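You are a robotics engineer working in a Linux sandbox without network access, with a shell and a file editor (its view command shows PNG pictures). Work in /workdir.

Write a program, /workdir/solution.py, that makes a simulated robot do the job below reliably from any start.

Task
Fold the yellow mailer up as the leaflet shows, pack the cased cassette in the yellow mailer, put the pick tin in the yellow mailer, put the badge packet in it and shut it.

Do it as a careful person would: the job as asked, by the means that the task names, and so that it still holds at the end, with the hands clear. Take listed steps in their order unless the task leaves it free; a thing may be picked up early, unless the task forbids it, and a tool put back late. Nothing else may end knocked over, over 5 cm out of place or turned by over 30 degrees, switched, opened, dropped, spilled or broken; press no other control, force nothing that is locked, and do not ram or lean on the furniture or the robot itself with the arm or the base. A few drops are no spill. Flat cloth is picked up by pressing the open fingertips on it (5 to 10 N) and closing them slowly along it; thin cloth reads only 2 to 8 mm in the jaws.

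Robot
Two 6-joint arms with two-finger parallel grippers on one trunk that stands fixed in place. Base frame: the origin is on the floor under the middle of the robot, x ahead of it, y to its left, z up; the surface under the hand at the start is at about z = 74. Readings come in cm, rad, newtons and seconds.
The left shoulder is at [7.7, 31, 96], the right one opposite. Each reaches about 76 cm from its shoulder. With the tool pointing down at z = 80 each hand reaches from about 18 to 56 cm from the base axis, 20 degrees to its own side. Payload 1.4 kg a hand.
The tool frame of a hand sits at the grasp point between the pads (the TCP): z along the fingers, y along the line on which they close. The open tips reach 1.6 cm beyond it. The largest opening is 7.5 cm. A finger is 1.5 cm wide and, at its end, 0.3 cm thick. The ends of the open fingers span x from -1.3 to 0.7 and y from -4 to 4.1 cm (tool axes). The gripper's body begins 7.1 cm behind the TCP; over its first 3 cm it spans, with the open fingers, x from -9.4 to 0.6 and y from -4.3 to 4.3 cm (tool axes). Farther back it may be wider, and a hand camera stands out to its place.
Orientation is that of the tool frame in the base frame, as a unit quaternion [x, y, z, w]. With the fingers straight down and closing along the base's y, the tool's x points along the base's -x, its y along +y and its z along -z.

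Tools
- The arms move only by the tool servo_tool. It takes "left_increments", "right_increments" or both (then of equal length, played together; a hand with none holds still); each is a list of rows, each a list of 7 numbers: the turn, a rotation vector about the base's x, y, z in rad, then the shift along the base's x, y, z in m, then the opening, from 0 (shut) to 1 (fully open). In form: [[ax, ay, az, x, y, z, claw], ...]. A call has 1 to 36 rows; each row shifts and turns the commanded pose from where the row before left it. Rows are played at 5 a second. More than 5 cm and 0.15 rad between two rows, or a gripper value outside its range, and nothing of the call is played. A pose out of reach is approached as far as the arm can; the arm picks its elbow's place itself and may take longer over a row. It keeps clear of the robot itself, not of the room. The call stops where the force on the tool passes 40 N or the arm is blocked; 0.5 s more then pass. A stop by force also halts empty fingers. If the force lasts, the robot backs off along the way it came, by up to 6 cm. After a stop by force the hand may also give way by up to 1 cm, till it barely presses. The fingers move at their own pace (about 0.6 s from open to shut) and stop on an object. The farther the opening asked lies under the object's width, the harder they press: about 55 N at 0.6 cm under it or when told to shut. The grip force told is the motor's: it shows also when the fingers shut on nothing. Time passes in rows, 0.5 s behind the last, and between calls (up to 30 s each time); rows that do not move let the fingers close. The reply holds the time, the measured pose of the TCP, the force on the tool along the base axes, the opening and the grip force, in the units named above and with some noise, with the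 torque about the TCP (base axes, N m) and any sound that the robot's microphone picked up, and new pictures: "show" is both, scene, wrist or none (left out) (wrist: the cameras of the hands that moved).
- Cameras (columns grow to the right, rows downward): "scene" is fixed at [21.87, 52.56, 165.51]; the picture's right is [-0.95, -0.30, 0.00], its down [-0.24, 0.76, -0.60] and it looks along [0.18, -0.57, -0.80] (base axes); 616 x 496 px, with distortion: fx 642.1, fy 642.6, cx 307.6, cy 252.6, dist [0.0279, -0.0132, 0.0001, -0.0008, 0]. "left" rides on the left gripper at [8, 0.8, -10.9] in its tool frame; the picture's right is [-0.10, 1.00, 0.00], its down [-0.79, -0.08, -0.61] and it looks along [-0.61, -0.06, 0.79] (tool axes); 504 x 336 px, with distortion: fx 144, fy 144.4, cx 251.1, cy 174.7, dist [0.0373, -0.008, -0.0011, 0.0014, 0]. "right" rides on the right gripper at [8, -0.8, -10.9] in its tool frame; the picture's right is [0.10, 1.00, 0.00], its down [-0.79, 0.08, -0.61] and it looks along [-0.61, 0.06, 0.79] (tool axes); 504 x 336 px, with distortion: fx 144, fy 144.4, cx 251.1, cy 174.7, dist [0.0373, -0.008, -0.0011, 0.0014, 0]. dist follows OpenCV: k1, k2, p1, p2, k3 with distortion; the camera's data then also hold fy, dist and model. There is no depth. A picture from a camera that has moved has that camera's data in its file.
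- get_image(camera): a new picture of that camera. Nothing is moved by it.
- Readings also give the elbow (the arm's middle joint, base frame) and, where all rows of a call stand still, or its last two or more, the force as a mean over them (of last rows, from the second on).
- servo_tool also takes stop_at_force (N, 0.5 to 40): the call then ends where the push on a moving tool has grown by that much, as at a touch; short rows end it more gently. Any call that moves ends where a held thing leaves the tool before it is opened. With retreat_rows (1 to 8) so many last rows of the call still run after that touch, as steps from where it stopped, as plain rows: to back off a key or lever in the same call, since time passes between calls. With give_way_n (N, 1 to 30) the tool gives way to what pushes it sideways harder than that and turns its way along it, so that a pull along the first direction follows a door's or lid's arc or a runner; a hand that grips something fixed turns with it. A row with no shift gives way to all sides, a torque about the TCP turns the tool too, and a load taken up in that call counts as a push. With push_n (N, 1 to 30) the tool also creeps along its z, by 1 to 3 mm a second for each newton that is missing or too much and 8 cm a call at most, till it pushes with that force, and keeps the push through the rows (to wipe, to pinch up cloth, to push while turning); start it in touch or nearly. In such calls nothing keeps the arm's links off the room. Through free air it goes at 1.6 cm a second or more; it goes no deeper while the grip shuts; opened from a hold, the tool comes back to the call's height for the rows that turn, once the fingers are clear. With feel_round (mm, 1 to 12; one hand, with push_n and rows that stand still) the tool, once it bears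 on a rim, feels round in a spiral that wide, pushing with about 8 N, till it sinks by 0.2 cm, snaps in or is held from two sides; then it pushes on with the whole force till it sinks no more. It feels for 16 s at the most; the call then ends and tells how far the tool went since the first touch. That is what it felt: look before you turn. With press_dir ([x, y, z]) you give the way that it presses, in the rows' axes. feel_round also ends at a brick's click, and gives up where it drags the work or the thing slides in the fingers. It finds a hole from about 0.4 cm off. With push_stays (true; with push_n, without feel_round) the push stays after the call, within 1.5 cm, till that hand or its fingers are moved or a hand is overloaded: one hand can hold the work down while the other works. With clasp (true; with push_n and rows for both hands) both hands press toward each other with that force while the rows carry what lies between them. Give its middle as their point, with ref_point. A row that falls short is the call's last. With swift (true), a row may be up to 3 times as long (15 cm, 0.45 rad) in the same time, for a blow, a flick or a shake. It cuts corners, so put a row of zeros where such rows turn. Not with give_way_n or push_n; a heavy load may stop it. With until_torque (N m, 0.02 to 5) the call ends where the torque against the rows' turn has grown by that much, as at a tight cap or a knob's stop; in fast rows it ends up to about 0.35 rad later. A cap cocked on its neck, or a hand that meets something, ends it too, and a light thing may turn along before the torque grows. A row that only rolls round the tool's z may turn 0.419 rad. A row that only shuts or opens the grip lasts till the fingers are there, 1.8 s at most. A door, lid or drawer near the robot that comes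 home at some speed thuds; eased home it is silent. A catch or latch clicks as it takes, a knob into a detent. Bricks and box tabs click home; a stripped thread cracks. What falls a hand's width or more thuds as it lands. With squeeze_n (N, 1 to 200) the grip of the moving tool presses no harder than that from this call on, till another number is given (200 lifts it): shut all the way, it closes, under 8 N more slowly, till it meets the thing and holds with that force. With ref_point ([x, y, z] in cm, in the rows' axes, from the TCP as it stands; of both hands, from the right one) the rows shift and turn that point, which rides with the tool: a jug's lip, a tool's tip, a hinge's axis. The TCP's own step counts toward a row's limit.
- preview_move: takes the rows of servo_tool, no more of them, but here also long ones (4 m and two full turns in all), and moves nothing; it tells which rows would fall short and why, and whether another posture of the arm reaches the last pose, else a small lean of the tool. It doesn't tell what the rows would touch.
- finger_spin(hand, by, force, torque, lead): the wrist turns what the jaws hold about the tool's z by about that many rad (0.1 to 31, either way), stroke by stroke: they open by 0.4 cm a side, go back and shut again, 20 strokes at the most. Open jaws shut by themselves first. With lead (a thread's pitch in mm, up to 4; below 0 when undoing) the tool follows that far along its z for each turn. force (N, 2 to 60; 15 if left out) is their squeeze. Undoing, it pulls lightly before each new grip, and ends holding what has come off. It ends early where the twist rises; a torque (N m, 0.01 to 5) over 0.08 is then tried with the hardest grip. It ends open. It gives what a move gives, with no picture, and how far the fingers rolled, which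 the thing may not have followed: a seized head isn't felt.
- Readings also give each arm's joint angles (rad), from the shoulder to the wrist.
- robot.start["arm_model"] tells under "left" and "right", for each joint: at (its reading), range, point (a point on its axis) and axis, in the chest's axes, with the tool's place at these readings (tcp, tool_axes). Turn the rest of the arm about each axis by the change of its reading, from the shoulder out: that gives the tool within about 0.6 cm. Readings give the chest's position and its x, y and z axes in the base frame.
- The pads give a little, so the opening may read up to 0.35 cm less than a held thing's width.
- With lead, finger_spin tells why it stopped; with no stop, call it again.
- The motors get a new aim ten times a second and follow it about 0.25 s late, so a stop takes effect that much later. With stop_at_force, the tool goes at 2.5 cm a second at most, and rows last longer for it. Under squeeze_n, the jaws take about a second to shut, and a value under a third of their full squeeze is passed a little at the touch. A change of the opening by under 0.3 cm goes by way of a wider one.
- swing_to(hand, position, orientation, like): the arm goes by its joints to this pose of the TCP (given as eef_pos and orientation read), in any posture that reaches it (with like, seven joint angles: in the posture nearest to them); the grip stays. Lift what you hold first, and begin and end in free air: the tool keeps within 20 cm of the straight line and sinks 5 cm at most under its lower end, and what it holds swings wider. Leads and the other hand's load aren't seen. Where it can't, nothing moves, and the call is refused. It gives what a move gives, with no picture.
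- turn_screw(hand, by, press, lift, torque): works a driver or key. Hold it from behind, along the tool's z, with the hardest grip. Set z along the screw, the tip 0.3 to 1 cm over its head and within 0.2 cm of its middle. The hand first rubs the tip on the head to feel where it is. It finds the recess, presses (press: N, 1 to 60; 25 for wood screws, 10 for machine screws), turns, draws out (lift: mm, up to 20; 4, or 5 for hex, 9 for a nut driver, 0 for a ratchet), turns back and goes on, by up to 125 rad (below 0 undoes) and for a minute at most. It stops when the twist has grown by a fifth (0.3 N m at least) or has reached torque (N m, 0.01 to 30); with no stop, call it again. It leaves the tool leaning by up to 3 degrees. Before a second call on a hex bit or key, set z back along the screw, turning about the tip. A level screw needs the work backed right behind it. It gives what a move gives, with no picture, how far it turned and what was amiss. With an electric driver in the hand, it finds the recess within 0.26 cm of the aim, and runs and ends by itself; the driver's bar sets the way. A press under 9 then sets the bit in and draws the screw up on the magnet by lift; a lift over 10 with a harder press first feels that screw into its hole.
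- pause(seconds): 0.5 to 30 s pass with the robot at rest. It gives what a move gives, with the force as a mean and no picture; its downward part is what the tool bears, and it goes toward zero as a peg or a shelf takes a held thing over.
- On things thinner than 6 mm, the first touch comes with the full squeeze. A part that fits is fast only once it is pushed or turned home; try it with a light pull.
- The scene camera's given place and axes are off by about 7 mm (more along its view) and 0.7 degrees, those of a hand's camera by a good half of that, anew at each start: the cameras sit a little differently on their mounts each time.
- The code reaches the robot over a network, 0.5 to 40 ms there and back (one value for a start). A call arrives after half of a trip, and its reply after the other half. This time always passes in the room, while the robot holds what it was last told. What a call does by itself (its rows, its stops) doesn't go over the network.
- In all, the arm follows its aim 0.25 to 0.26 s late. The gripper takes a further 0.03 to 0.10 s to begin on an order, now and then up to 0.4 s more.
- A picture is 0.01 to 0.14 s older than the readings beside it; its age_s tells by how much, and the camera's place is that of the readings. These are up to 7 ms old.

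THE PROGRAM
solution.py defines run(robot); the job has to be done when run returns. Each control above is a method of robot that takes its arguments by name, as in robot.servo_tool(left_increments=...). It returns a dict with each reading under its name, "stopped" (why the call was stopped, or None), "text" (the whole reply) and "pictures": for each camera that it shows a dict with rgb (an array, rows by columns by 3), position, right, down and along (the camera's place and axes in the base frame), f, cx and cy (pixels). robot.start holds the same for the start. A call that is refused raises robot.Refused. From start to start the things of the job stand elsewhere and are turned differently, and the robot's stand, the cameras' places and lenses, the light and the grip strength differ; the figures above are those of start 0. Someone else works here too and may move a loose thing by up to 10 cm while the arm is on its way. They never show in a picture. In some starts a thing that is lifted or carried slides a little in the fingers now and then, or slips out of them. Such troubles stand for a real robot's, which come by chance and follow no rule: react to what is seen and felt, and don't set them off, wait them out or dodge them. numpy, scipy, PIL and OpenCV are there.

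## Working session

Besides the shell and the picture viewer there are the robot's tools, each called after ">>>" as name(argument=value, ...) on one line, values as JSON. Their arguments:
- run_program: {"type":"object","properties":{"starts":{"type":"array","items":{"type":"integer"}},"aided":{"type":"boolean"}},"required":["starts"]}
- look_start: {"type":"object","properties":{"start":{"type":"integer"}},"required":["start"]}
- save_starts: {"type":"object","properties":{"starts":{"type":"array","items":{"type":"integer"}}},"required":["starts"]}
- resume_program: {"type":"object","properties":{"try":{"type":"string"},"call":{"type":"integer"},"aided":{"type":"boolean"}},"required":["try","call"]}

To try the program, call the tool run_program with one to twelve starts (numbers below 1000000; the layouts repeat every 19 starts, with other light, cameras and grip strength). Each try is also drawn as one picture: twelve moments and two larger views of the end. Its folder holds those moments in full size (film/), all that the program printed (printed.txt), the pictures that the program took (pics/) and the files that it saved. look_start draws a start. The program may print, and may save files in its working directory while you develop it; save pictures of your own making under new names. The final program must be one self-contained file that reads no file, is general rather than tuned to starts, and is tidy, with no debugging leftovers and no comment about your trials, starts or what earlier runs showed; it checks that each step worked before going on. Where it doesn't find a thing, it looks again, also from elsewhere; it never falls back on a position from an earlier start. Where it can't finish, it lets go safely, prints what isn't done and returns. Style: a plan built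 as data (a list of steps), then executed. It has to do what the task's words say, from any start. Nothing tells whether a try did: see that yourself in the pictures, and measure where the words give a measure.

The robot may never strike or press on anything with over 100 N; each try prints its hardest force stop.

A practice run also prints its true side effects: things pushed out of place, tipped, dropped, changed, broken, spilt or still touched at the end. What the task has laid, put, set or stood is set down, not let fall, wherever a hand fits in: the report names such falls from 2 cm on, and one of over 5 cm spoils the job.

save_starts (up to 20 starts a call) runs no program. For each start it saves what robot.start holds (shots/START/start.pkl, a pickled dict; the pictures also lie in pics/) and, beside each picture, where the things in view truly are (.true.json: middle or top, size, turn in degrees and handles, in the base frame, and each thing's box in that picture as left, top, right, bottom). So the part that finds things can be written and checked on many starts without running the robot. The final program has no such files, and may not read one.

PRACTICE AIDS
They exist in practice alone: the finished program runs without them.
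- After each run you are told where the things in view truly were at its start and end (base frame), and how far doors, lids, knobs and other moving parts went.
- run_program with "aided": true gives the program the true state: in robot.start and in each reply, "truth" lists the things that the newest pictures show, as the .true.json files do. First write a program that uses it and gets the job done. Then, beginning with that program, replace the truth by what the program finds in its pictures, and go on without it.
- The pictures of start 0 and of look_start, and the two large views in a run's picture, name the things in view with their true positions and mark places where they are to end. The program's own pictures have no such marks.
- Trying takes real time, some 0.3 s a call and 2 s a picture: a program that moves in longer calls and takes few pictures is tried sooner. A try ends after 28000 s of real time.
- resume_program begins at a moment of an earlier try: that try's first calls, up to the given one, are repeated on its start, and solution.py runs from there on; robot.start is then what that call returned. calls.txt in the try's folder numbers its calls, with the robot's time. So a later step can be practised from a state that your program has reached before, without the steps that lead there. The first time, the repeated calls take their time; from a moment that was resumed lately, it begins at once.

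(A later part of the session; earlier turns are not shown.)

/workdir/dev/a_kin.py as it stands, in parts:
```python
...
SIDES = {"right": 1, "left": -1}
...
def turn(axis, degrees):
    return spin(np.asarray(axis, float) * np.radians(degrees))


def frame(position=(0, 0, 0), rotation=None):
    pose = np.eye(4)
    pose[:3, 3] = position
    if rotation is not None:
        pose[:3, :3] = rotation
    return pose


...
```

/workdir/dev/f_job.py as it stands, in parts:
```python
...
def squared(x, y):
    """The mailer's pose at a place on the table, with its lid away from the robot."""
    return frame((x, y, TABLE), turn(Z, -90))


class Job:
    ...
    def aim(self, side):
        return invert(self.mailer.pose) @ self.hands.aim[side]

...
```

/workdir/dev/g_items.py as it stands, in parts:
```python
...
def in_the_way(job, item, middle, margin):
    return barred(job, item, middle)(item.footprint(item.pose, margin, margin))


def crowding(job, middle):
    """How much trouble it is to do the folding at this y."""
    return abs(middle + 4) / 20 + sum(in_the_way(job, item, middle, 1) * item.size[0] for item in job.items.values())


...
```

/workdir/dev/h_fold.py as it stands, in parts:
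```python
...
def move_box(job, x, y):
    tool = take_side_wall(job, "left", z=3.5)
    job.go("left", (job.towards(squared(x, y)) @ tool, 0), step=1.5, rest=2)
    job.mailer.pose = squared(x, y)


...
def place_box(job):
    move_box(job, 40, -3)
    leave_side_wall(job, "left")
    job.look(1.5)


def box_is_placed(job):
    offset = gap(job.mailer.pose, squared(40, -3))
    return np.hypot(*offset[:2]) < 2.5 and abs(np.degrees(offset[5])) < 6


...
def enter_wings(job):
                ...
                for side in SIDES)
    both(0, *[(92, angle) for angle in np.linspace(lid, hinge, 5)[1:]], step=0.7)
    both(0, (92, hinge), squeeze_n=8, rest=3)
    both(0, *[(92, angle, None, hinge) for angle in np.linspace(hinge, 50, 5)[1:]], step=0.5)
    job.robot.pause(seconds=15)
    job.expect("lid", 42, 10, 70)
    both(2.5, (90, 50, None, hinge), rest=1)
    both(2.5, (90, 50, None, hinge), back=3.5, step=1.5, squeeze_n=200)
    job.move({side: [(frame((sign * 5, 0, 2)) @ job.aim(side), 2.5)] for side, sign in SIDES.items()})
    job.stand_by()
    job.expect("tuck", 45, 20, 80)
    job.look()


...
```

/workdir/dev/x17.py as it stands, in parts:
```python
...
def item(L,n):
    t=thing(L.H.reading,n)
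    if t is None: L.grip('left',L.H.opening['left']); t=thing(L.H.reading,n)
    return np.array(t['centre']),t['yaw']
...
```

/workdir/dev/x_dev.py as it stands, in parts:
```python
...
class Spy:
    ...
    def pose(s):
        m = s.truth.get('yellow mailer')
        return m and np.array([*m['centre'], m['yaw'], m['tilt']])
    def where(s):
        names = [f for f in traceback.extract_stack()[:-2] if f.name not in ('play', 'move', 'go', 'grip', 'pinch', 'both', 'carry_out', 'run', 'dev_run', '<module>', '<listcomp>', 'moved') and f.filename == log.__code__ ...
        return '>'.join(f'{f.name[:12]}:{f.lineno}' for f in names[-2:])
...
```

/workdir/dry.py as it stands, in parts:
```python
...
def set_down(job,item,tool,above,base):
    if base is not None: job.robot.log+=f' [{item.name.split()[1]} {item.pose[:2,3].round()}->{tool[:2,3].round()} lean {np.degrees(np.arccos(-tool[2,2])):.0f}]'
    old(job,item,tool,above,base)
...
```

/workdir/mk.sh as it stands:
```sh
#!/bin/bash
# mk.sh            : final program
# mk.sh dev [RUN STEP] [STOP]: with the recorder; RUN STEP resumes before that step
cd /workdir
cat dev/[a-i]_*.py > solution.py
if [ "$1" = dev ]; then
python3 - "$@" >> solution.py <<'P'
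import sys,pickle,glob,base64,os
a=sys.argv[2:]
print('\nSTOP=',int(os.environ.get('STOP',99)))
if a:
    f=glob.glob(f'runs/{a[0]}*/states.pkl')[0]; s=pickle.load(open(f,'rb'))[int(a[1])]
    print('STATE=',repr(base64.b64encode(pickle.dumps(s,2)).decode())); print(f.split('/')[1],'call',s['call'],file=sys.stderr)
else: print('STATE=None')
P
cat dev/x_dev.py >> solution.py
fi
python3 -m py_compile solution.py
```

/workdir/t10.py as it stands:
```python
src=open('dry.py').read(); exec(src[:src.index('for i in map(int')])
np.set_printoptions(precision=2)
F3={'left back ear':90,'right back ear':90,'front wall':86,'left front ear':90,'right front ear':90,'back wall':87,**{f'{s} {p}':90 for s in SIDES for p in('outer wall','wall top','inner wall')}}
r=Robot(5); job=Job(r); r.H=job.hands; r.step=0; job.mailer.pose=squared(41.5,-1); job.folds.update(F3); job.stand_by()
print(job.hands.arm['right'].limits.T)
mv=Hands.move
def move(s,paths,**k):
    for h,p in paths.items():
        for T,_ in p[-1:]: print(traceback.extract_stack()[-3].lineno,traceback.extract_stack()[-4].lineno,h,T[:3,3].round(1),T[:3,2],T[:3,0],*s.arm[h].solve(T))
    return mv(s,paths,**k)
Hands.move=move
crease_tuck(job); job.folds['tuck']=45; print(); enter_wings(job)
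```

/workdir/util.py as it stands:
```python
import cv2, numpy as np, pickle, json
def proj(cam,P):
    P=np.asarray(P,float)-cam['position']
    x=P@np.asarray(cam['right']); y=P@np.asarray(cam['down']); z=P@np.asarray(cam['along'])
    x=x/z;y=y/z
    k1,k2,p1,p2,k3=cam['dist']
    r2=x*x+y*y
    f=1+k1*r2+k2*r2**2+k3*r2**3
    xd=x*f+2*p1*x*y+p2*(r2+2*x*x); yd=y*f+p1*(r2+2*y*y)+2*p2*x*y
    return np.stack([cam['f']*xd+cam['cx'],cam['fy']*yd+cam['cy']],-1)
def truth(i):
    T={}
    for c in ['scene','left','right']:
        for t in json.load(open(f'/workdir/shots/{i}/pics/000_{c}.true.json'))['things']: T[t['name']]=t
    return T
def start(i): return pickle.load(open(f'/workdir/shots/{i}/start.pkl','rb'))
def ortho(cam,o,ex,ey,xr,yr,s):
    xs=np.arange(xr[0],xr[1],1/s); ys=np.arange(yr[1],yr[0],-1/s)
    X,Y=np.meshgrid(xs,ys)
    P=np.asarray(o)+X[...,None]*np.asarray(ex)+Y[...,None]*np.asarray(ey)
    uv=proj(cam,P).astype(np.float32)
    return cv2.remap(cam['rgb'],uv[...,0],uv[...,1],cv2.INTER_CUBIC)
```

```bash
cd /workdir && python3 - <<'EOF'
s=open('dev/h_fold.py').read()
s=s.replace('''    job.move({side: [(frame((sign * 5, 0, 2)) @ job.aim(side), 2.5)] for side, sign in SIDES.items()})
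''','''    job.move({side: [(frame((sign * 5, 0, 2)) @ job.aim(side) @ frame(rotation=turn(Y, 15)), 2.5)]
              for side, sign in SIDES.items()})
''')
open('dev/h_fold.py','w').write(s)
s=open('dev/g_items.py').read()
s=s.replace('''    return abs(middle + 4) / 20 + sum(in_the_way(job, item, middle, 1) * item.size[0] for item in job.items.values())
''','''    moves = sum(in_the_way(job, item, middle, 1) * item.size[0] ** 2 for item in job.items.values())
    return moves + abs(middle - job.mailer.pose[1, 3]) + abs(middle + 4) / 2
''')
open('dev/g_items.py','w').write(s)
s=open('dry.py').read().replace("{item.pose[:2,3].round()}->{tool[:2,3].round()}","{job.hands.aim[item.side][:2,3].round()}->{tool[:2,3].round()}"); open('dry.py','w').write(s)
EOF
python3 t10.py 2>&1 | grep -v left | cut -c1-170 | tail -3
time (python3 dry.py 0 1 2 3 4 5 6 7 8 9 > o1.txt 2>&1 & python3 dry.py 10 11 12 13 14 15 16 17 18 > o2.txt 2>&1; wait); cat o1.txt o2.txt
```

```text
346 366 right [34.7 -9.2 84.3] [ 0.97  0.   -0.26] [-0.26 -0.   -0.97] [ 0.99  0.39  2.74 -1.1   2.51  0.38] 0.3155785041544541
367 12 right [ 34.7 -14.2  86.3] [ 0.87  0.   -0.5 ] [-0.5  -0.   -0.87] [ 0.77 -0.04  2.73 -0.44  2.22  0.45] 0.32798747428913533
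116 369 right [ 33.5 -25.   92.5] [ 0.34  0.   -0.94] [-0.94  0.   -0.34] [ 0.19 -0.1   2.14  0.76  1.64  0.18] 0.7750802934977634
0 y -3 x 19.5 1434  [tin [65. 20.]->[60. 18.] lean 40] 18:room r 1.9
1 y 4 x 31.5 1394  18:room r 1.9
2 y -8 x 29.0 1430  [packet [68. 10.]->[60. 12.] lean 48] 18:room r 1.8
3 y -11 x 17.5 1502  [packet [37. 21.]->[37. 21.] lean 0] [tin [40.  9.]->[51. 10.] lean 0] 15:hands 0.5 18:room r 1.8
4 y -4 x 18.0 1482  [packet [28. 20.]->[49. 24.] lean 0] [tin [49.  8.]->[56. 27.] lean 15] 18:room r 1.9
5 y -2 x 21.0 1480  [tin [32. 27.]->[33. 30.] lean 0] [packet [51. 20.]->[54. 22.] lean 0] 18:room r 1.9
6 y 1 x 17.5 1496  [packet [37. 27.]->[39. 33.] lean 0] [tin [27. 22.]->[24. 22.] lean 0] 18:room r 1.9
7 y -11 x 25.5 1422  [packet [34.  5.]->[34. 21.] lean 0] 15:hands 0.5 18:room r 1.8
8 y 4 x 31.0 1410  18:room r 1.9
9 y -12 x 25.5 1450  [packet [42. 17.]->[42. 19.] lean 0] [tin [51. 10.]->[53. 12.] lean 15] 15:hands -0.4 18:room r 1.8
10 y 4 x 17.0 1452  [packet [34. 33.]->[28. 36.] lean 0] 18:room r 1.9
11 y 0 x 21.5 1489  [tin [42. 25.]->[46. 28.] lean 0] [packet [33. 21.]->[30. 30.] lean 0] 18:room r 1.7
12 y -1 x 21.0 1441  [cassette [ 41. -32.]->[ 56. -34.] lean 15] 18:room r 1.9
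13 y -4 x 18.0 1454  [packet [22. 34.]->[24. 32.] lean 20] 18:room r 1.8
14 y -7 x 29.5 1445  [tin [69. 14.]->[60. 16.] lean 48] 18:room r 1.8
15 y -3 x 20.0 1467  [packet [39. 22.]->[36. 30.] lean 0] [tin [56. 13.]->[54. 17.] lean 30] 18:room r 1.8
16 y -12 x 31.0 1414  [packet [39.  5.]->[37. 21.] lean 0] 15:hands -0.4 18:room r 1.8
17 y -5 x 18.5 1478  [packet [33. 25.]->[34. 27.] lean 0] [tin [21. 13.]->[24. 25.] lean 20] 18:room r 1.9
18 y -8 x 16.0 1473  [tin [38. 18.]->[48. 21.] lean 0] [packet [51.  8.]->[53. 10.] lean 15] 18:room r 1.7
real	1m4.449s
user	2m2.150s
sys	0m2.590s
```

```bash
cd /workdir && python3 - <<'EOF'
s=open('dev/h_fold.py').read()
s=s.replace('''    move_box(job, 40, -3)
''','''    job.middle = -3
    move_box(job, 40, job.middle)
''').replace('squared(40, -3)','squared(40, job.middle)')
open('dev/h_fold.py','w').write(s)
EOF
STOP=5 ./mk.sh dev
```

```text
(no output)
```

>>> run_program(starts=[0,3,8,16], aided=true)

```text
start 0: the program ran to its end; ended at 112 s after 98 calls; force stops 0; side effects: none; picture: runs/066_start0/film.png
truly, at the start (base frame, cm): yellow mailer middle [33.8, -5.7, 74.1], turned -123.0 degrees; cased cassette middle [44.9, -38.7, 77.4], turned -26.0 degrees; yellow mailer inside top [34.1, -5.9, 74.3], turned -123.0 degrees; pick tin middle [66.3, 20.4, 74.8], turned -179.0 degrees; badge packet middle [56.6, 25.4, 74.8], turned 176.0 degrees; yellow mailer right outer wall middle [26.8, -16.7, 74.1], turned to -0.0 degrees (shut 90.0, open 0.0); yellow mailer right wall top middle [24.6, -20.0, 74.1], turned to 0.0 degrees (shut 90.0, open 0.0); yellow mailer right back ear middle [35.4, -20.6, 74.1], turned to 0.0 degrees (shut 90.0, open 0.0); yellow mailer right front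 ear middle [19.6, -10.5, 74.1], turned to -0.0 degrees (shut 90.0, open 0.0); yellow mailer right inner wall middle [22.5, -23.3, 74.1], turned to 0.0 degrees (shut 90.0, open 0.0); yellow plug middle [27.4, 41.8, 74.6], turned 0.0 degrees; red plug middle [24.4, 42.1, 74.6], turned 0.0 degrees; yellow mailer back wall middle [41.8, -10.9, 74.1], turned to -0.0 degrees (shut 90.0, open 0.0); blue plug middle [30.4, 37.7, 74.6], turned 0.0 degrees; yellow mailer front wall middle [25.8, -0.6, 74.1], turned to -0.0 degrees (shut 90.0, open 0.0); purple plug middle [33.4, 36.1, 74.6], turned 0.0 degrees
truly, at the end (base frame, cm): yellow mailer middle [34.8, -4.4, 74.2], turned -114.0 degrees; cased cassette middle [44.9, -38.7, 77.4], turned -26.0 degrees; yellow mailer inside top [35.2, -4.6, 74.3], turned -114.0 degrees; pick tin middle [60.8, 17.9, 74.8], turned -160.0 degrees; badge packet middle [56.6, 25.4, 74.8], turned 176.0 degrees; yellow mailer right wall top middle [27.9, -19.9, 74.2], turned to 0.8 degrees (shut 90.0, open 0.0); yellow mailer right inner wall middle [26.3, -23.5, 74.2], turned to -0.1 degrees (shut 90.0, open 0.0); yellow mailer right back ear middle [38.7, -18.9, 74.2], turned to 0.1 degrees (shut 90.0, open 0.0); yellow mailer right outer wall middle [29.6, -16.3, 74.2], turned to -0.0 degrees (shut 90.0, open 0.0); yellow mailer left front ear middle [31.0, 10.0, 74.2], turned to 0.0 degrees (shut 90.0, open 0.0); yellow mailer left inner wall middle [43.3, 14.7, 74.2], turned to 0.1 degrees (shut 90.0, open 0.0); yellow mailer left wall top middle [41.8, 11.1, 74.2], turned to 0.5 degrees (shut 90.0, open 0.0); yellow mailer left outer wall middle [40.1, 7.5, 74.2], turned to 0.0 degrees (shut 90.0, open 0.0); yellow mailer right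 lid wing middle [47.7, -22.1, 74.2], turned to 0.1 degrees (shut 90.0, open 0.0); yellow mailer right front ear middle [21.5, -11.2, 74.2], turned to 0.2 degrees (shut 90.0, open 0.0); purple plug middle [33.4, 36.1, 74.6], turned 0.0 degrees
truly, parts that move: yellow mailer right outer wall turns from 90 (shut) to 0 (open) degrees: -0 at the start, -0 to -0 on the way, -0 at the end; yellow mailer right wall top turns from 90 (shut) to 0 (open) degrees: 0 at the start, 0 to 1.1 on the way, 0.8 at the end; yellow mailer right back ear turns from 90 (shut) to 0 (open) degrees: 0 at the start, 0 to 0.1 on the way, 0.1 at the end; yellow mailer right front ear turns from 90 (shut) to 0 (open) degrees: -0 at the start, -0 to 0.2 on the way, 0.2 at the end; yellow mailer right inner wall turns from 90 (shut) to 0 (open) degrees: 0 at the start, -0.1 to 0 on the way, -0.1 at the end; yellow mailer back wall turns from 90 (shut) to 0 (open) degrees: -0 at the start, -0 to -0 on the way, 0 at the end; yellow mailer front wall turns from 90 (shut) to 0 (open) degrees: -0 at the start, -0 to -0 on the way, -0 at the end; yellow mailer left outer wall turns from 90 (shut) to 0 (open) degrees: -0 at the start, -0 to -0 on the way, 0 at the end
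Not yet done: square the blank up.
Not yet done: square the blank up.
Not yet done: square the blank up.
Not yet done: square the blank up.
Not yet done: square the blank up.
FAILED at 2 square the blank up t 111.3

start 3: the program ran to its end; ended at 116 s after 108 calls; force stops 0; side effects: none; picture: runs/066_start3/film.png
truly, at the start (base frame, cm): yellow mailer middle [27.0, -15.1, 74.1], turned -89.0 degrees; cased cassette middle [37.2, -47.9, 77.4], turned -34.0 degrees; yellow mailer inside top [27.4, -15.1, 74.3], turned -89.0 degrees; pick tin middle [40.1, 9.1, 74.8], turned 110.0 degrees; badge packet middle [36.6, 20.7, 74.8], turned -138.0 degrees; yellow mailer left inner wall middle [26.7, 5.8, 74.1], turned to 0.0 degrees (shut 90.0, open 0.0); yellow mailer left wall top middle [26.8, 1.9, 74.1], turned to 0.0 degrees (shut 90.0, open 0.0); yellow mailer left outer wall middle [26.8, -2.1, 74.1], turned to -0.0 degrees (shut 90.0, open 0.0); yellow mailer right outer wall middle [27.2, -28.1, 74.1], turned to -0.0 degrees (shut 90.0, open 0.0); yellow mailer right wall top middle [27.2, -32.1, 74.1], turned to 0.0 degrees (shut 90.0, open 0.0); yellow mailer right back ear middle [36.6, -26.6, 74.1], turned to 0.0 degrees (shut 90.0, open 0.0); yellow mailer left back ear middle [36.2, -3.3, 74.1], turned to 0.0 degrees (shut 90.0, open 0.0); yellow mailer left front ear middle [17.4, -3.6, 74.1], turned to -0.0 degrees (shut 90.0, open 0.0); yellow mailer right inner wall middle [27.3, -36.0, 74.1], turned to 0.0 degrees (shut 90.0, open 0.0); yellow mailer right front ear middle [17.7, -26.9, 74.1], turned to -0.0 degrees (shut 90.0, open 0.0); yellow mailer back wall middle [36.6, -15.0, 74.1], turned to -0.0 degrees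 (shut 90.0, open 0.0)
truly, at the end (base frame, cm): yellow mailer middle [28.2, -13.8, 74.2], turned -92.0 degrees; cased cassette middle [37.2, -47.9, 77.4], turned -34.0 degrees; yellow mailer inside top [28.6, -13.8, 74.3], turned -92.0 degrees; pick tin middle [46.2, 16.4, 74.8], turned 160.0 degrees; badge packet middle [37.3, 21.2, 74.8], turned 120.0 degrees; yellow mailer left inner wall middle [28.8, 7.1, 74.2], turned to -0.1 degrees (shut 90.0, open 0.0); yellow mailer right inner wall middle [27.5, -34.7, 74.2], turned to -0.0 degrees (shut 90.0, open 0.0); yellow mailer right wall top middle [27.6, -30.8, 74.2], turned to 0.8 degrees (shut 90.0, open 0.0); yellow mailer left wall top middle [28.7, 3.1, 74.2], turned to 0.8 degrees (shut 90.0, open 0.0); yellow mailer right back ear middle [37.2, -25.8, 74.2], turned to 0.1 degrees (shut 90.0, open 0.0); yellow mailer right outer wall middle [27.8, -26.8, 74.1], turned to -0.0 degrees (shut 90.0, open 0.0); yellow mailer left outer wall middle [28.6, -0.8, 74.2], turned to 0.0 degrees (shut 90.0, open 0.0); yellow mailer left back ear middle [38.0, -2.5, 74.2], turned to 0.0 degrees (shut 90.0, open 0.0); yellow mailer right lid wing middle [46.8, -25.4, 74.2], turned to 0.0 degrees (shut 90.0, open 0.0); yellow mailer right front ear middle [18.4, -25.2, 74.2], turned to 0.1 degrees (shut 90.0, open 0.0); yellow mailer left front ear middle [19.1, -1.9, 74.2], turned to 0.0 degrees (shut 90.0, open 0.0)
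truly, parts that move: yellow mailer left inner wall turns from 90 (shut) to 0 (open) degrees: 0 at the start, -0.1 to 0 on the way, -0.1 at the end; yellow mailer left wall top turns from 90 (shut) to 0 (open) degrees: 0 at the start, 0 to 0.9 on the way, 0.8 at the end; yellow mailer left outer wall turns from 90 (shut) to 0 (open) degrees: -0 at the start, -0 to -0 on the way, 0 at the end; yellow mailer right outer wall turns from 90 (shut) to 0 (open) degrees: -0 at the start, -0.1 to -0 on the way, -0 at the end; yellow mailer right wall top turns from 90 (shut) to 0 (open) degrees: 0 at the start, 0 to 0.8 on the way, 0.8 at the end; yellow mailer right back ear turns from 90 (shut) to 0 (open) degrees: 0 at the start, 0 to 0.1 on the way, 0.1 at the end; yellow mailer left back ear turns from 90 (shut) to 0 (open) degrees: 0 at the start, 0 to 0 on the way, 0 at the end; yellow mailer left front ear turns from 90 (shut) to 0 (open) degrees: -0 at the start, -0 to -0 on the way, 0 at the end
Not yet done: square the blank up.
Not yet done: square the blank up.
Not yet done: square the blank up.
Not yet done: square the blank up.
Not yet done: square the blank up.
FAILED at 2 square the blank up t 115.5

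start 8: the program ran to its end; ended at 115 s after 98 calls; force stops 0; side effects: none; picture: runs/066_start8/film.png
truly, at the start (base frame, cm): yellow mailer middle [45.3, 2.0, 74.1], turned -57.0 degrees; cased cassette middle [58.2, -30.9, 77.4], turned -14.0 degrees; yellow mailer inside top [45.7, 2.2, 74.3], turned -57.0 degrees; pick tin middle [58.3, 32.5, 74.8], turned 25.0 degrees; badge packet middle [43.7, 35.6, 74.8], turned -179.0 degrees; yellow mailer left inner wall middle [34.0, 19.6, 74.1], turned to 0.0 degrees (shut 90.0, open 0.0); yellow mailer left wall top middle [36.1, 16.3, 74.1], turned to 0.0 degrees (shut 90.0, open 0.0); yellow mailer left outer wall middle [38.3, 12.9, 74.1], turned to -0.0 degrees (shut 90.0, open 0.0); yellow mailer left back ear middle [46.9, 16.9, 74.1], turned to 0.0 degrees (shut 90.0, open 0.0); yellow mailer left front ear middle [31.1, 6.7, 74.1], turned to -0.0 degrees (shut 90.0, open 0.0); yellow mailer left lid wing middle [55.3, 21.5, 74.1], turned to 0.0 degrees (shut 90.0, open 0.0); yellow mailer back wall middle [53.4, 7.2, 74.1], turned to -0.0 degrees (shut 90.0, open 0.0); yellow mailer front wall middle [37.3, -3.1, 74.1], turned to -0.0 degrees (shut 90.0, open 0.0); yellow mailer lid middle [61.3, 12.3, 74.1], turned to -0.0 degrees (shut 90.0, open 0.0); purple plug middle [43.4, 46.1, 74.6], turned 0.0 degrees; blue plug middle [40.4, 47.7, 74.6], turned 0.0 degrees
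truly, at the end (base frame, cm): yellow mailer middle [40.3, 2.6, 74.1], turned -75.0 degrees; cased cassette middle [58.2, -30.9, 77.4], turned -14.0 degrees; yellow mailer inside top [40.7, 2.7, 74.3], turned -75.0 degrees; pick tin middle [58.3, 32.5, 74.8], turned 25.0 degrees; badge packet middle [44.5, 35.1, 74.8], turned 99.0 degrees; yellow mailer left inner wall middle [35.0, 22.8, 74.2], turned to -0.0 degrees (shut 90.0, open 0.0); yellow mailer right front ear middle [34.1, -11.1, 74.2], turned to 0.2 degrees (shut 90.0, open 0.0); yellow mailer left wall top middle [36.0, 19.0, 74.2], turned to 0.7 degrees (shut 90.0, open 0.0); yellow mailer left outer wall middle [37.0, 15.2, 74.2], turned to 0.0 degrees (shut 90.0, open 0.0); yellow mailer right wall top middle [44.6, -13.9, 74.2], turned to 0.9 degrees (shut 90.0, open 0.0); yellow mailer right inner wall middle [45.6, -17.7, 74.2], turned to 0.2 degrees (shut 90.0, open 0.0); yellow mailer right outer wall middle [43.6, -10.0, 74.2], turned to 0.0 degrees (shut 90.0, open 0.0); yellow mailer left front ear middle [28.3, 11.5, 74.2], turned to 0.0 degrees (shut 90.0, open 0.0); yellow mailer left back ear middle [46.5, 16.2, 74.2], turned to 0.0 degrees (shut 90.0, open 0.0); yellow mailer front wall middle [31.1, 0.2, 74.2], turned to 0.1 degrees (shut 90.0, open 0.0); yellow mailer right back ear middle [52.3, -6.3, 74.2], turned to 0.1 degrees (shut 90.0, open 0.0)
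truly, parts that move: yellow mailer left inner wall turns from 90 (shut) to 0 (open) degrees: 0 at the start, 0 to 0 on the way, -0 at the end; yellow mailer left wall top turns from 90 (shut) to 0 (open) degrees: 0 at the start, 0 to 0.8 on the way, 0.7 at the end; yellow mailer left outer wall turns from 90 (shut) to 0 (open) degrees: -0 at the start, -0 to -0 on the way, 0 at the end; yellow mailer left back ear turns from 90 (shut) to 0 (open) degrees: 0 at the start, 0 to 0 on the way, 0 at the end; yellow mailer left front ear turns from 90 (shut) to 0 (open) degrees: -0 at the start, -0 to -0 on the way, 0 at the end; yellow mailer left lid wing turns from 90 (shut) to 0 (open) degrees: 0 at the start, 0 to 0 on the way, 0 at the end; yellow mailer back wall turns from 90 (shut) to 0 (open) degrees: -0 at the start, -0 to -0 on the way, 0 at the end; yellow mailer front wall turns from 90 (shut) to 0 (open) degrees: -0 at the start, -0 to 0.1 on the way, 0.1 at the end
Not yet done: square the blank up.
Not yet done: square the blank up.
Not yet done: square the blank up.
Not yet done: square the blank up.
Not yet done: square the blank up.
FAILED at 2 square the blank up t 114.8

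start 16: the program ran to its end; ended at 100 s after 98 calls; force stops 0; side effects: none; picture: runs/066_start16/film.png
truly, at the start (base frame, cm): yellow mailer middle [46.2, -18.3, 74.1], turned -103.0 degrees; cased cassette middle [41.1, -48.4, 77.4], turned 2.0 degrees; yellow mailer inside top [46.6, -18.4, 74.3], turned -103.0 degrees; pick tin middle [46.8, 17.3, 74.8], turned 143.0 degrees; badge packet middle [38.8, 5.0, 74.8], turned 20.0 degrees; yellow mailer right front ear middle [34.5, -27.6, 74.1], turned to -0.0 degrees (shut 90.0, open 0.0); yellow plug middle [37.4, 36.8, 74.6], turned 0.0 degrees; red plug middle [34.4, 37.1, 74.6], turned 0.0 degrees; blue plug middle [40.4, 32.7, 74.6], turned 0.0 degrees; yellow mailer right outer wall middle [43.3, -31.0, 74.1], turned to -0.0 degrees (shut 90.0, open 0.0); purple plug middle [43.4, 31.1, 74.6], turned 0.0 degrees; yellow mailer front wall middle [37.0, -16.2, 74.1], turned to -0.0 degrees (shut 90.0, open 0.0); yellow mailer right wall top middle [42.5, -34.9, 74.1], turned to 0.0 degrees (shut 90.0, open 0.0); modular synthesiser middle [53.3, 51.5, 77.1], turned -90.0 degrees; yellow mailer right inner wall middle [41.6, -38.7, 74.1], turned to 0.0 degrees (shut 90.0, open 0.0); yellow mailer right back ear middle [52.8, -31.7, 74.1], turned to 0.0 degrees (shut 90.0, open 0.0)
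truly, at the end (base frame, cm): yellow mailer middle [40.2, -12.9, 74.2], turned -91.0 degrees; cased cassette middle [41.1, -48.4, 77.4], turned 2.0 degrees; yellow mailer inside top [40.6, -12.9, 74.3], turned -91.0 degrees; pick tin middle [46.8, 17.3, 74.8], turned 143.0 degrees; badge packet middle [39.5, 20.9, 74.8], turned -20.0 degrees; yellow mailer right inner wall middle [39.9, -33.8, 74.2], turned to 0.0 degrees (shut 90.0, open 0.0); yellow mailer right wall top middle [40.0, -29.9, 74.2], turned to 0.7 degrees (shut 90.0, open 0.0); yellow mailer left inner wall middle [40.6, 8.0, 74.2], turned to -0.0 degrees (shut 90.0, open 0.0); yellow mailer right outer wall middle [40.0, -25.9, 74.2], turned to -0.0 degrees (shut 90.0, open 0.0); yellow mailer right front ear middle [30.7, -24.4, 74.2], turned to 0.1 degrees (shut 90.0, open 0.0); yellow mailer left wall top middle [40.5, 4.1, 74.2], turned to 0.6 degrees (shut 90.0, open 0.0); yellow mailer left front ear middle [31.0, -1.2, 74.2], turned to 0.0 degrees (shut 90.0, open 0.0); yellow mailer left outer wall middle [40.4, 0.1, 74.2], turned to 0.0 degrees (shut 90.0, open 0.0); yellow mailer right back ear middle [49.5, -24.7, 74.2], turned to 0.1 degrees (shut 90.0, open 0.0); yellow mailer left back ear middle [49.8, -1.4, 74.2], turned to 0.0 degrees (shut 90.0, open 0.0); yellow mailer front wall middle [30.7, -12.8, 74.2], turned to 0.1 degrees (shut 90.0, open 0.0)
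truly, parts that move: yellow mailer right front ear turns from 90 (shut) to 0 (open) degrees: -0 at the start, -0 to 0.1 on the way, 0.1 at the end; yellow mailer right outer wall turns from 90 (shut) to 0 (open) degrees: -0 at the start, -0 to -0 on the way, -0 at the end; yellow mailer front wall turns from 90 (shut) to 0 (open) degrees: -0 at the start, -0 to 0.1 on the way, 0.1 at the end; yellow mailer right wall top turns from 90 (shut) to 0 (open) degrees: 0 at the start, 0 to 1.2 on the way, 0.7 at the end; yellow mailer right inner wall turns from 90 (shut) to 0 (open) degrees: 0 at the start, 0 to 0 on the way, 0 at the end; yellow mailer right back ear turns from 90 (shut) to 0 (open) degrees: 0 at the start, 0 to 0.1 on the way, 0.1 at the end; yellow mailer left front ear turns from 90 (shut) to 0 (open) degrees: -0 at the start, -0 to -0 on the way, 0 at the end; yellow mailer left wall top turns from 90 (shut) to 0 (open) degrees: 0 at the start, 0 to 0.6 on the way, 0.6 at the end
Not yet done: square the blank up.
Not yet done: square the blank up.
Not yet done: square the blank up.
Not yet done: square the blank up.
Not yet done: square the blank up.
FAILED at 2 square the blank up t 99.7
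```

```bash
cd /workdir; cut -c1-210 runs/066_start0/log.txt | head -60; grep -E "SEARCH|FIT|LOOK" runs/066_start{3,8,16}/log.txt | cut -c14-170 | grep -v "LOOK[2-9]\|LOOK1[0-9]"
```

```text
== 0 find the mailer and the things to pack call 0 t 0
4 t7 survey:907>servo_tool:1675 R[7.2 10.7 15.1] lag[0.1 0.1 -0.1] F[-1 0 1] w7.49 L[-12.8 -2.3 15.1] lag[-0. 0.1 -0.1] F[0 -2 -1] w7.48 M[  33.8   -5.7   74.1 -123.     0. ] cassette[ 44.9 -38.7  77.4 -26.   9
8 t10 survey:907>servo_tool:1675 R[9.3 16.8 14.1] lag[0. 0.1 -0.1] F[-1 -2 0] w7.49 L[-19.1 -1.8 14.1] lag[-0.1 0.1 -0.1] F[1 -1 0] w7.48
12 t16 survey:907>servo_tool:1675 R[13.2 7.2 14.9] lag[-0.1 0.1 0.1] F[0 0 0] w7.49 L[-12. -8.9 14.8] lag[-0. -0. 0.2] F[1 2 0] w7.48
16 t20 survey:907>servo_tool:1675 R[3.5 16.6 16.1] lag[0. 0. -0.1] F[0 1 -1] w7.49 L[-16.6 3.5 16.2] lag[0. 0.1 -0.2] F[0 0 0] w7.48
20 t23 survey:907>servo_tool:1675 R[21.5 20. 21.9] lag[0. 0.1 0.1] F[1 -1 -1] w7.49 L[-27.2 -11.6 21.7] lag[0.1 -0. 0.3] F[0 0 1] w7.48
   LOOK0 pics..18 ok 0.87/2327 2.2s M[  34.    -5.5   74.  -122.8] err[0.2 0.2 0.2] 
   SEARCH cased cassette pics..18 0.80 [ 45.2 -38.3  77.5 -28.1] size[10.9  1.7  6.9] err[ 0.3  0.4  0.  -2.1]
   SEARCH pick tin pics..18 0.78 [66.2 20.5 74.8  2.9] size[7.1 4.7 1.6] err[-0.1  0.1  0.   1.9]
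   SEARCH badge packet pics..18 0.70 [56.6 25.6 74.8 -4.3] size[7.  5.  1.6] err[-0.   0.2  0.  -0.3]
== 1 make room for folding call 23 t 23
24 t44 pick_up:1044>servo_tool:1675 L[-39.1 13. 8.6] lag[-0.2 -0.1 -0.3] F[0 -1 1] w7.48
   FIT pick tin pics..19 0.82 [66.5 20.6 74.8  0.7] size[7.1 4.7 1.6] err[ 0.2  0.2  0.  -0.3]
26 t45 pick_up:1051>servo_tool:1675 L[-39.6 13.3 1.7] lag[0. -0.1 -0.4] F[1 -1 1] w7.48
27 t48 pick_up:1052>servo_tool:1675 L[-39.7 13.3 1.6] lag[0.1 -0.2 -0.3] F[1 -2 0] w4.62
28 t49 pick_up:1053>servo_tool:1675 L[-39.4 13. 4.6] lag[-0.1 0.1 0.7] F[-4 12 -1] w4.62 tin[  65.9   20.5   77.7 -179.     1. ]
29 t50 set_down:1061>servo_tool:1675 L[-34.4 9.9 4.7] lag[0. 0. 0.5] F[-2 6 -2] w4.62 tin[  60.6   17.9   77.9 -160.     1. ]
30 t52 set_down:1063>servo_tool:1675 L[-34.4 10.1 1.5] lag[0. -0.1 -0.3] F[0 1 0] w4.62 tin[  60.8   17.9   74.8 -160.     0. ]
31 t53 set_down:1065>servo_tool:1675 L[-34.4 10.1 1.4] lag[0. -0.1 -0.3] F[0 -3 0] w5.64
32 t54 set_down:1066>servo_tool:1675 L[-34.4 9.9 4.6] lag[0. 0. 0.6] F[0 0 -1] w5.64
33 t57 stand_by:894>servo_tool:1675 L[-20.8 -13.2 16.9] lag[0.2 -0.3 0. ] F[-1 -3 -2] w4.00
== 2 square the blank up call 33 t 57
   LOOK1 pics..22 ok 0.90/391 0.4s M[  34.    -5.5   73.9 -122.7] err[0.2 0.2 0.3] 
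37 t59 square_up:987>servo_tool:1675 R[12.9 0.2 11.6] lag[0.1 -0.2 -0.1] F[3 0 1] w0.01 L[-13.2 0. 11.7] lag[0.2 0. -0.1] F[0 -8 -1] w0.00
   LOOK2 pics..25 ok 0.83/372 0.4s M[  33.9   -5.5   74.  -122.7] err[0.1 0.2 0.3] 
41 t61 square_up:992>servo_tool:1675 R[12.9 0.2 1.5] lag[0. -0.1 -0.1] F[1 0 2] w0.01 L[-13.3 0.5 1.7] lag[0.2 -0.3 -0.3] F[1 0 2] w0.00
42 t65 square_up:993>servo_tool:1675 R[12.6 0.8 0.3] lag[-5. 5.1 -2.8] F[4 -7 15] w0.01 L[-14. -1.5 0.1] lag[-0.5 -6. -2.5] F[2 5 7] w0.00
43 t67 stand_by:894>servo_tool:1675 R[20.8 -0.9 16.9] lag[0.2 -0.1 0.1] F[-4 3 0] w4.01 L[-20.8 -0.9 17. ] lag[-0.2 -0.1 0. ] F[2 4 2] w3.97 M[  34.2   -5.2   74.2 -119.     0. ]
   LOOK3 pics..28 ok 0.88/422 0.8s M[  34.5   -4.9   74.  -118.8] err[0.3 0.3 0.2] 
# Not yet done: square the blank up.
   LOOK4 pics..31 ok 0.88/420 0.4s M[  34.5   -4.9   74.  -118.8] err[0.3 0.3 0.2] 
50 t70 square_up:987>servo_tool:1675 R[13.1 0.2 11.4] lag[-0.1 -0.1 0.1] F[5 -4 0] w0.02 L[-13.3 0.2 11.5] lag[0.2 -0.1 0. ] F[0 -9 -1] w0.00
   LOOK5 pics..34 ok 0.82/366 0.4s M[  34.2   -5.    74.1 -118.8] err[0.  0.2 0.2] 
54 t72 square_up:992>servo_tool:1675 R[12.7 0.4 1.6] lag[0.1 -0.1 -0.2] F[1 0 2] w0.02 L[-13.4 0.5 1.7] lag[0.2 -0.2 -0.3] F[-1 0 2] w0.00
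55 t76 square_up:993>servo_tool:1675 R[12.7 0.8 0.3] lag[-4.2 4.5 -2.7] F[4 -6 15] w0.02 L[-13.8 -0.3 0. ] lag[-0.6 -6.2 -2.5] F[1 5 7] w0.00
56 t78 stand_by:894>servo_tool:1675 R[20.9 -0.9 16.9] lag[0.1 -0.1 0.1] F[-2 4 2] w3.99 L[-20.9 -0.8 16.9] lag[-0.1 -0.1 0.1] F[3 5 0] w3.97
   LOOK6 pics..37 ok 0.88/426 1.0s M[  34.7   -4.7   74.  -117.1] err[ 0.3  0.2 -0.1] 
# Not yet done: square the blank up.
   LOOK7 pics..40 ok 0.89/427 0.4s M[  34.7   -4.7   74.  -117.1] err[ 0.3  0.2 -0.1] 
63 t82 square_up:987>servo_tool:1675 R[13.2 0.2 11.4] lag[-0.2 -0.2 0.1] F[1 -1 1] w0.02 L[-13.2 0.1 11.5] lag[0.1 -0. 0. ] F[-2 -9 -2] w0.00
   LOOK8 pics..43 ok 0.83/369 0.4s M[  34.4   -4.7   74.  -117.2] err[ 0.   0.2 -0.2] 
67 t83 square_up:992>servo_tool:1675 R[12.9 0.5 1.6] lag[-0. -0.2 -0.1] F[1 0 2] w0.02 L[-13.3 0.5 1.7] lag[0.1 -0.2 -0.3] F[-1 1 3] w0.00
68 t87 square_up:993>servo_tool:1675 R[12.9 0.8 0.3] lag[-3.8 4.2 -2.7] F[4 -6 17] w0.02 L[-13.6 0.1 0. ] lag[-0.6 -6.3 -2.4] F[1 5 8] w0.00
69 t89 stand_by:894>servo_tool:1675 R[20.9 -0.8 16.9] lag[0.1 -0.1 0.1] F[-2 3 2] w4.00 L[-20.9 -0.8 17. ] lag[-0.1 -0.1 -0. ] F[1 -2 -2] w3.98 M[  34.6   -4.7   74.2 -116.     0. ]
   LOOK9 pics..46 ok 0.88/433 0.9s M[  34.8   -4.5   74.  -115.9] err[0.2 0.2 0.1] 
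# Not yet done: square the blank up.
   LOOK10 pics..49 ok 0.89/433 0.4s M[  34.8   -4.5   74.  -115.9] err[0.2 0.2 0.1] 
76 t93 square_up:987>servo_tool:1675 R[13.2 0.2 11.4] lag[-0.2 -0.1 0.1] F[7 -3 -2] w0.00 L[-13.2 -0. 11.6] lag[0.2 0.1 -0.1] F[-1 -6 -1] w0.01
   LOOK11 pics..52 ok 0.83/368 0.4s M[  34.6   -4.5   74.  -116. ] err[-0.   0.2  0. ] 
80 t94 square_up:992>servo_tool:1675 R[12.8 0.4 1.6] lag[0. -0.2 -0.2] F[1 1 3] w0.00 L[-13.5 0.4 1.8] lag[0.3 -0.2 -0.3] F[1 -4 2] w0.01
81 t98 square_up:993>servo_tool:1675 R[12.8 0.8 0.3] lag[-3.5 4. -2.7] F[4 -5 18] w0.00 L[-13.6 0.1 0.1] lag[-0.6 -6. -2.4] F[0 6 7] w0.01
82 t100 stand_by:894>servo_tool:1675 R[20.9 -0.8 16.9] lag[0.1 -0.1 0.1] F[-2 5 2] w4.03 L[-20.9 -0.8 17. ] lag[-0.1 -0.1 0.1] F[3 4 2] w3.95
   LOOK12 pics..55 ok 0.89/436 0.8s M[  34.9   -4.3   74.  -115. ] err[0.2 0.3 0. ] 
# Not yet done: square the blank up.
   LOOK13 pics..58 ok 0.89/436 0.3s M[  34.9   -4.3   74.  -115. ] err[0.2 0.3 0. ] 
89 t104 square_up:987>servo_tool:1675 R[13.2 0.3 11.4] lag[-0.2 -0.2 0.1] F[3 -2 0] w0.01 L[-13.4 0. 11.5] lag[0.3 0. 0. ] F[0 -9 -2] w0.00
   LOOK14 pics..61 ok 0.83/369 0.4s M[  34.7   -4.3   74.1 -115.1] err[ 0.   0.3 -0.1] 
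93 t105 square_up:992>servo_tool:1675 R[12.9 0.5 1.5] lag[-0. -0.2 -0. ] F[2 -3 2] w0.01 L[-13.4 0.3 1.7] lag[0.2 -0.1 -0.3] F[-1 -8 1] w0.00
94 t109 square_up:993>servo_tool:1675 R[12.9 0.7 0.2] lag[-3.2 3.9 -2.7] F[4 -5 18] w0.01 L[-13.4 0.1 0. ] lag[-0.6 -5.9 -2.4] F[0 6 8] w0.00
95 t111 stand_by:894>servo_tool:1675 R[21. -0.9 16.9] lag[-0.1 -0.1 0.2] F[-3 2 1] w3.98 L[-20.8 -0.7 16.9] lag[-0.2 -0.2 0.1] F[3 4 1] w3.98
t3/log.txt:   LOOK0 pics..18 ok 0.85/2019 2.0s M[ 26.8 -15.3  74.  -89.2] err[-0.2 -0.2 -0.2] 
t3/log.txt:   SEARCH cased cassette pics..18 0.91 [ 37.4 -48.2  77.5 -32.9] size[10.9  1.7  6.9] err[ 0.2 -0.3  0.   1.1]
t3/log.txt:   SEARCH pick tin pics..18 0.91 [ 39.8   9.1  74.8 110.7] size[7.1 4.7 1.6] err[-0.3 -0.   0.   0.7]
t3/log.txt:   SEARCH badge packet pics..18 0.82 [36.3 20.6 74.8 43.7] size[7.  5.  1.6] err[-0.3 -0.1  0.   1.7]
t3/log.txt:   FIT badge packet pics..19 0.89 [36.2 20.7 74.8 43.7] size[7.  5.  1.6] err[-0.4  0.   0.   1.7]
t3/log.txt:   FIT pick tin pics..20 0.88 [ 40.    9.1  74.8 110. ] size[7.1 4.7 1.6] err[-0.1 -0.   0.  -0. ]
t3/log.txt:   LOOK1 pics..23 ok 0.87/363 0.4s M[ 26.8 -15.3  74.  -89.2] err[-0.2 -0.2 -0.2] 
t8/log.txt:   LOOK0 pics..18 ok 0.66/2638 2.0s M[ 44.8   1.8  74.  -57.4] err[-0.5 -0.2 -0.4] 
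t8/log.txt:   SEARCH cased cassette pics..18 0.64 [ 57.7 -31.1  77.5 165.8] size[10.9  1.7  6.9] err[-0.5 -0.2  0.  -0.2]
t8/log.txt:   SEARCH pick tin pics..18 0.75 [57.8 32.2 74.8 24.4] size[7.1 4.7 1.6] err[-0.5 -0.3  0.  -0.6]
t8/log.txt:   SEARCH badge packet pics..18 0.77 [43.7 34.9 74.8 -0.2] size[7.  5.  1.6] err[ 0.  -0.7  0.  -1.2]
t8/log.txt:   FIT badge packet pics..19 0.90 [44.  35.4 74.8  2. ] size[7.  5.  1.6] err[ 0.3 -0.2  0.   1. ]
t8/log.txt:   LOOK1 pics..22 ok 0.86/484 0.4s M[ 44.8   1.7  74.  -57.5] err[-0.5 -0.3 -0.5] 
t16/log.txt:   LOOK0 pics..18 ok 0.83/2839 2.0s M[  45.9  -18.8   74.  -102.4] err[-0.3 -0.5  0.6] 
t16/log.txt:   SEARCH cased cassette pics..18 0.77 [ 41.  -49.3  77.5 178.7] size[10.9  1.7  6.9] err[-0.1 -0.9  0.  -3.3]
t16/log.txt:   SEARCH pick tin pics..18 0.88 [ 46.3  17.2  74.8 -34.4] size[7.1 4.7 1.6] err[-0.5 -0.1  0.   2.6]
t16/log.txt:   SEARCH badge packet pics..18 0.82 [  38.4    4.4   74.8 -161.2] size[7.  5.  1.6] err[-0.4 -0.6  0.  -1.2]
t16/log.txt:   FIT badge packet pics..19 0.87 [  38.3    4.7   74.8 -159.1] size[7.  5.  1.6] err[-0.5 -0.3  0.   0.9]
t16/log.txt:   LOOK1 pics..22 ok 0.91/509 0.4s M[  45.7  -19.    74.1 -102.8] err[-0.5 -0.7  0.2] 
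```

```bash
cd /workdir && sed -i "s/'moved')/'moved', 'servo_tool', 'pause')/" dev/x_dev.py && grep -hE "square_up:993|stand_by.* M\[|== 2" runs/066_start{3,8,16}/log.txt | sed 's/>servo_tool:1675//; s/stand_by.* M/M/' | cut -c1-170
```

```text
== 2 square the blank up call 43 t 69
52 t76 square_up:993 R[12.6 0.5 0.2] lag[-2.6 3.2 -2.8] F[5 -3 25] w0.00 L[-13.4 1.4 0.1] lag[-2.6 2.7 -2.6] F[2 -6 9] w0.01
53 t78 M[ 27.5 -14.6  74.2 -91.    0. ]
65 t86 square_up:993 R[12.7 0.4 0.2] lag[-2.4 3. -2.7] F[5 -2 22] w0.00 L[-13.5 0.9 0.1] lag[-2.1 2.4 -2.6] F[2 -6 9] w0.00
78 t95 square_up:993 R[12.8 0.5 0.1] lag[-2.1 2.8 -2.7] F[4 -2 25] w0.00 L[-13.3 0.8 0. ] lag[-2. 1.9 -2.6] F[2 -6 10] w0.00
79 t97 M[ 27.9 -14.1  74.2 -92.    0. ]
91 t104 square_up:993 R[12.8 0.4 0.1] lag[-2. 2.8 -2.7] F[3 -2 23] w0.01 L[-13.4 0.8 0. ] lag[-1.8 1.7 -2.5] F[2 -6 9] w0.01
104 t114 square_up:993 R[12.7 0.4 0.1] lag[-1.8 2.6 -2.7] F[4 -2 23] w0.00 L[-13.4 0.7 0. ] lag[-1.7 1.6 -2.5] F[2 -5 9] w0.01
== 2 square the blank up call 33 t 59
42 t69 square_up:993 R[6.6 -6.9 0.4] lag[-2.1 -5.8 -3. ] F[4 4 7] w0.01 L[-13.8 0.8 -0.1] lag[-3.4 0.2 -2.7] F[4 -1 13] w0.00 M[ 44.2   2.1  74.1 -61.    0. ]
55 t81 square_up:993 R[8.6 -7.8 0.3] lag[-0.8 -7.2 -2.9] F[2 5 9] w0.00 L[-14.1 0.7 -0.2] lag[-2.3 -0.1 -2.5] F[3 0 15] w0.02 M[ 42.7   2.5  74.1 -67.    0. ]
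56 t84 M[ 41.5   2.1  74.2 -71.    0. ]
68 t92 square_up:993 R[10.8 -1.5 0.4] lag[-1.8 -5.9 -3. ] F[4 5 9] w0.00 L[-13.4 0.5 -0.3] lag[-2.3 -0.1 -2.4] F[3 -1 14] w0.03
69 t94 M[ 40.7   2.4  74.2 -74.    0. ]
81 t102 square_up:993 R[11.7 -0.6 0.5] lag[-1.9 -5.7 -3. ] F[6 5 8] w0.00 L[-13.3 0.6 -0.3] lag[-1.8 -0.2 -2.4] F[2 -1 14] w0.00
94 t113 square_up:993 R[12.2 -0.1 0.4] lag[-2.1 -5.8 -2.9] F[5 4 10] w0.00 L[-13.2 0.7 -0.3] lag[-1.8 -0.3 -2.4] F[1 0 14] w0.00
95 t115 M[ 40.3   2.6  74.1 -75.    0. ]
== 2 square the blank up call 33 t 51
42 t60 square_up:993 R[9.6 -2.2 0.2] lag[-1.4 -5.5 -3.1] F[5 5 16] w0.00 L[-17.6 -12.4 -0.1] lag[-1.9 -4.6 -2.7] F[0 4 6] w0.01 M[ 42.6 -15.   74.1 -92.    0. ]
43 t62 M[ 42.1 -14.6  74.2 -93.    0. ]
55 t70 square_up:993 R[12.3 -0.2 0.3] lag[-2. -4.6 -3.1] F[5 3 16] w0.00 L[-15.8 -4.3 -0.2] lag[-2.8 -4.6 -2.7] F[1 6 7] w0.00 M[ 41.5 -14.2  74.1 -91.    0. ]
56 t72 M[ 41.1 -13.7  74.2 -91.    0. ]
68 t80 square_up:993 R[12.5 0.1 0.2] lag[-1.7 -4. -3. ] F[4 4 16] w0.01 L[-13. -0.1 -0.2] lag[-2.1 -4.4 -2.6] F[0 5 7] w0.00
81 t89 square_up:993 R[12.8 0.2 0.2] lag[-1.7 -3.9 -3. ] F[4 3 17] w0.00 L[-12.7 -0. -0.1] lag[-2.1 -4. -2.6] F[1 5 8] w0.00
82 t90 M[ 40.5 -13.2  74.2 -91.    0. ]
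94 t98 square_up:993 R[12.8 0.3 0.2] lag[-1.6 -3.7 -3. ] F[4 3 17] w0.00 L[-12.9 0.1 -0.1] lag[-1.8 -3.7 -2.5] F[0 5 8] w0.00
```

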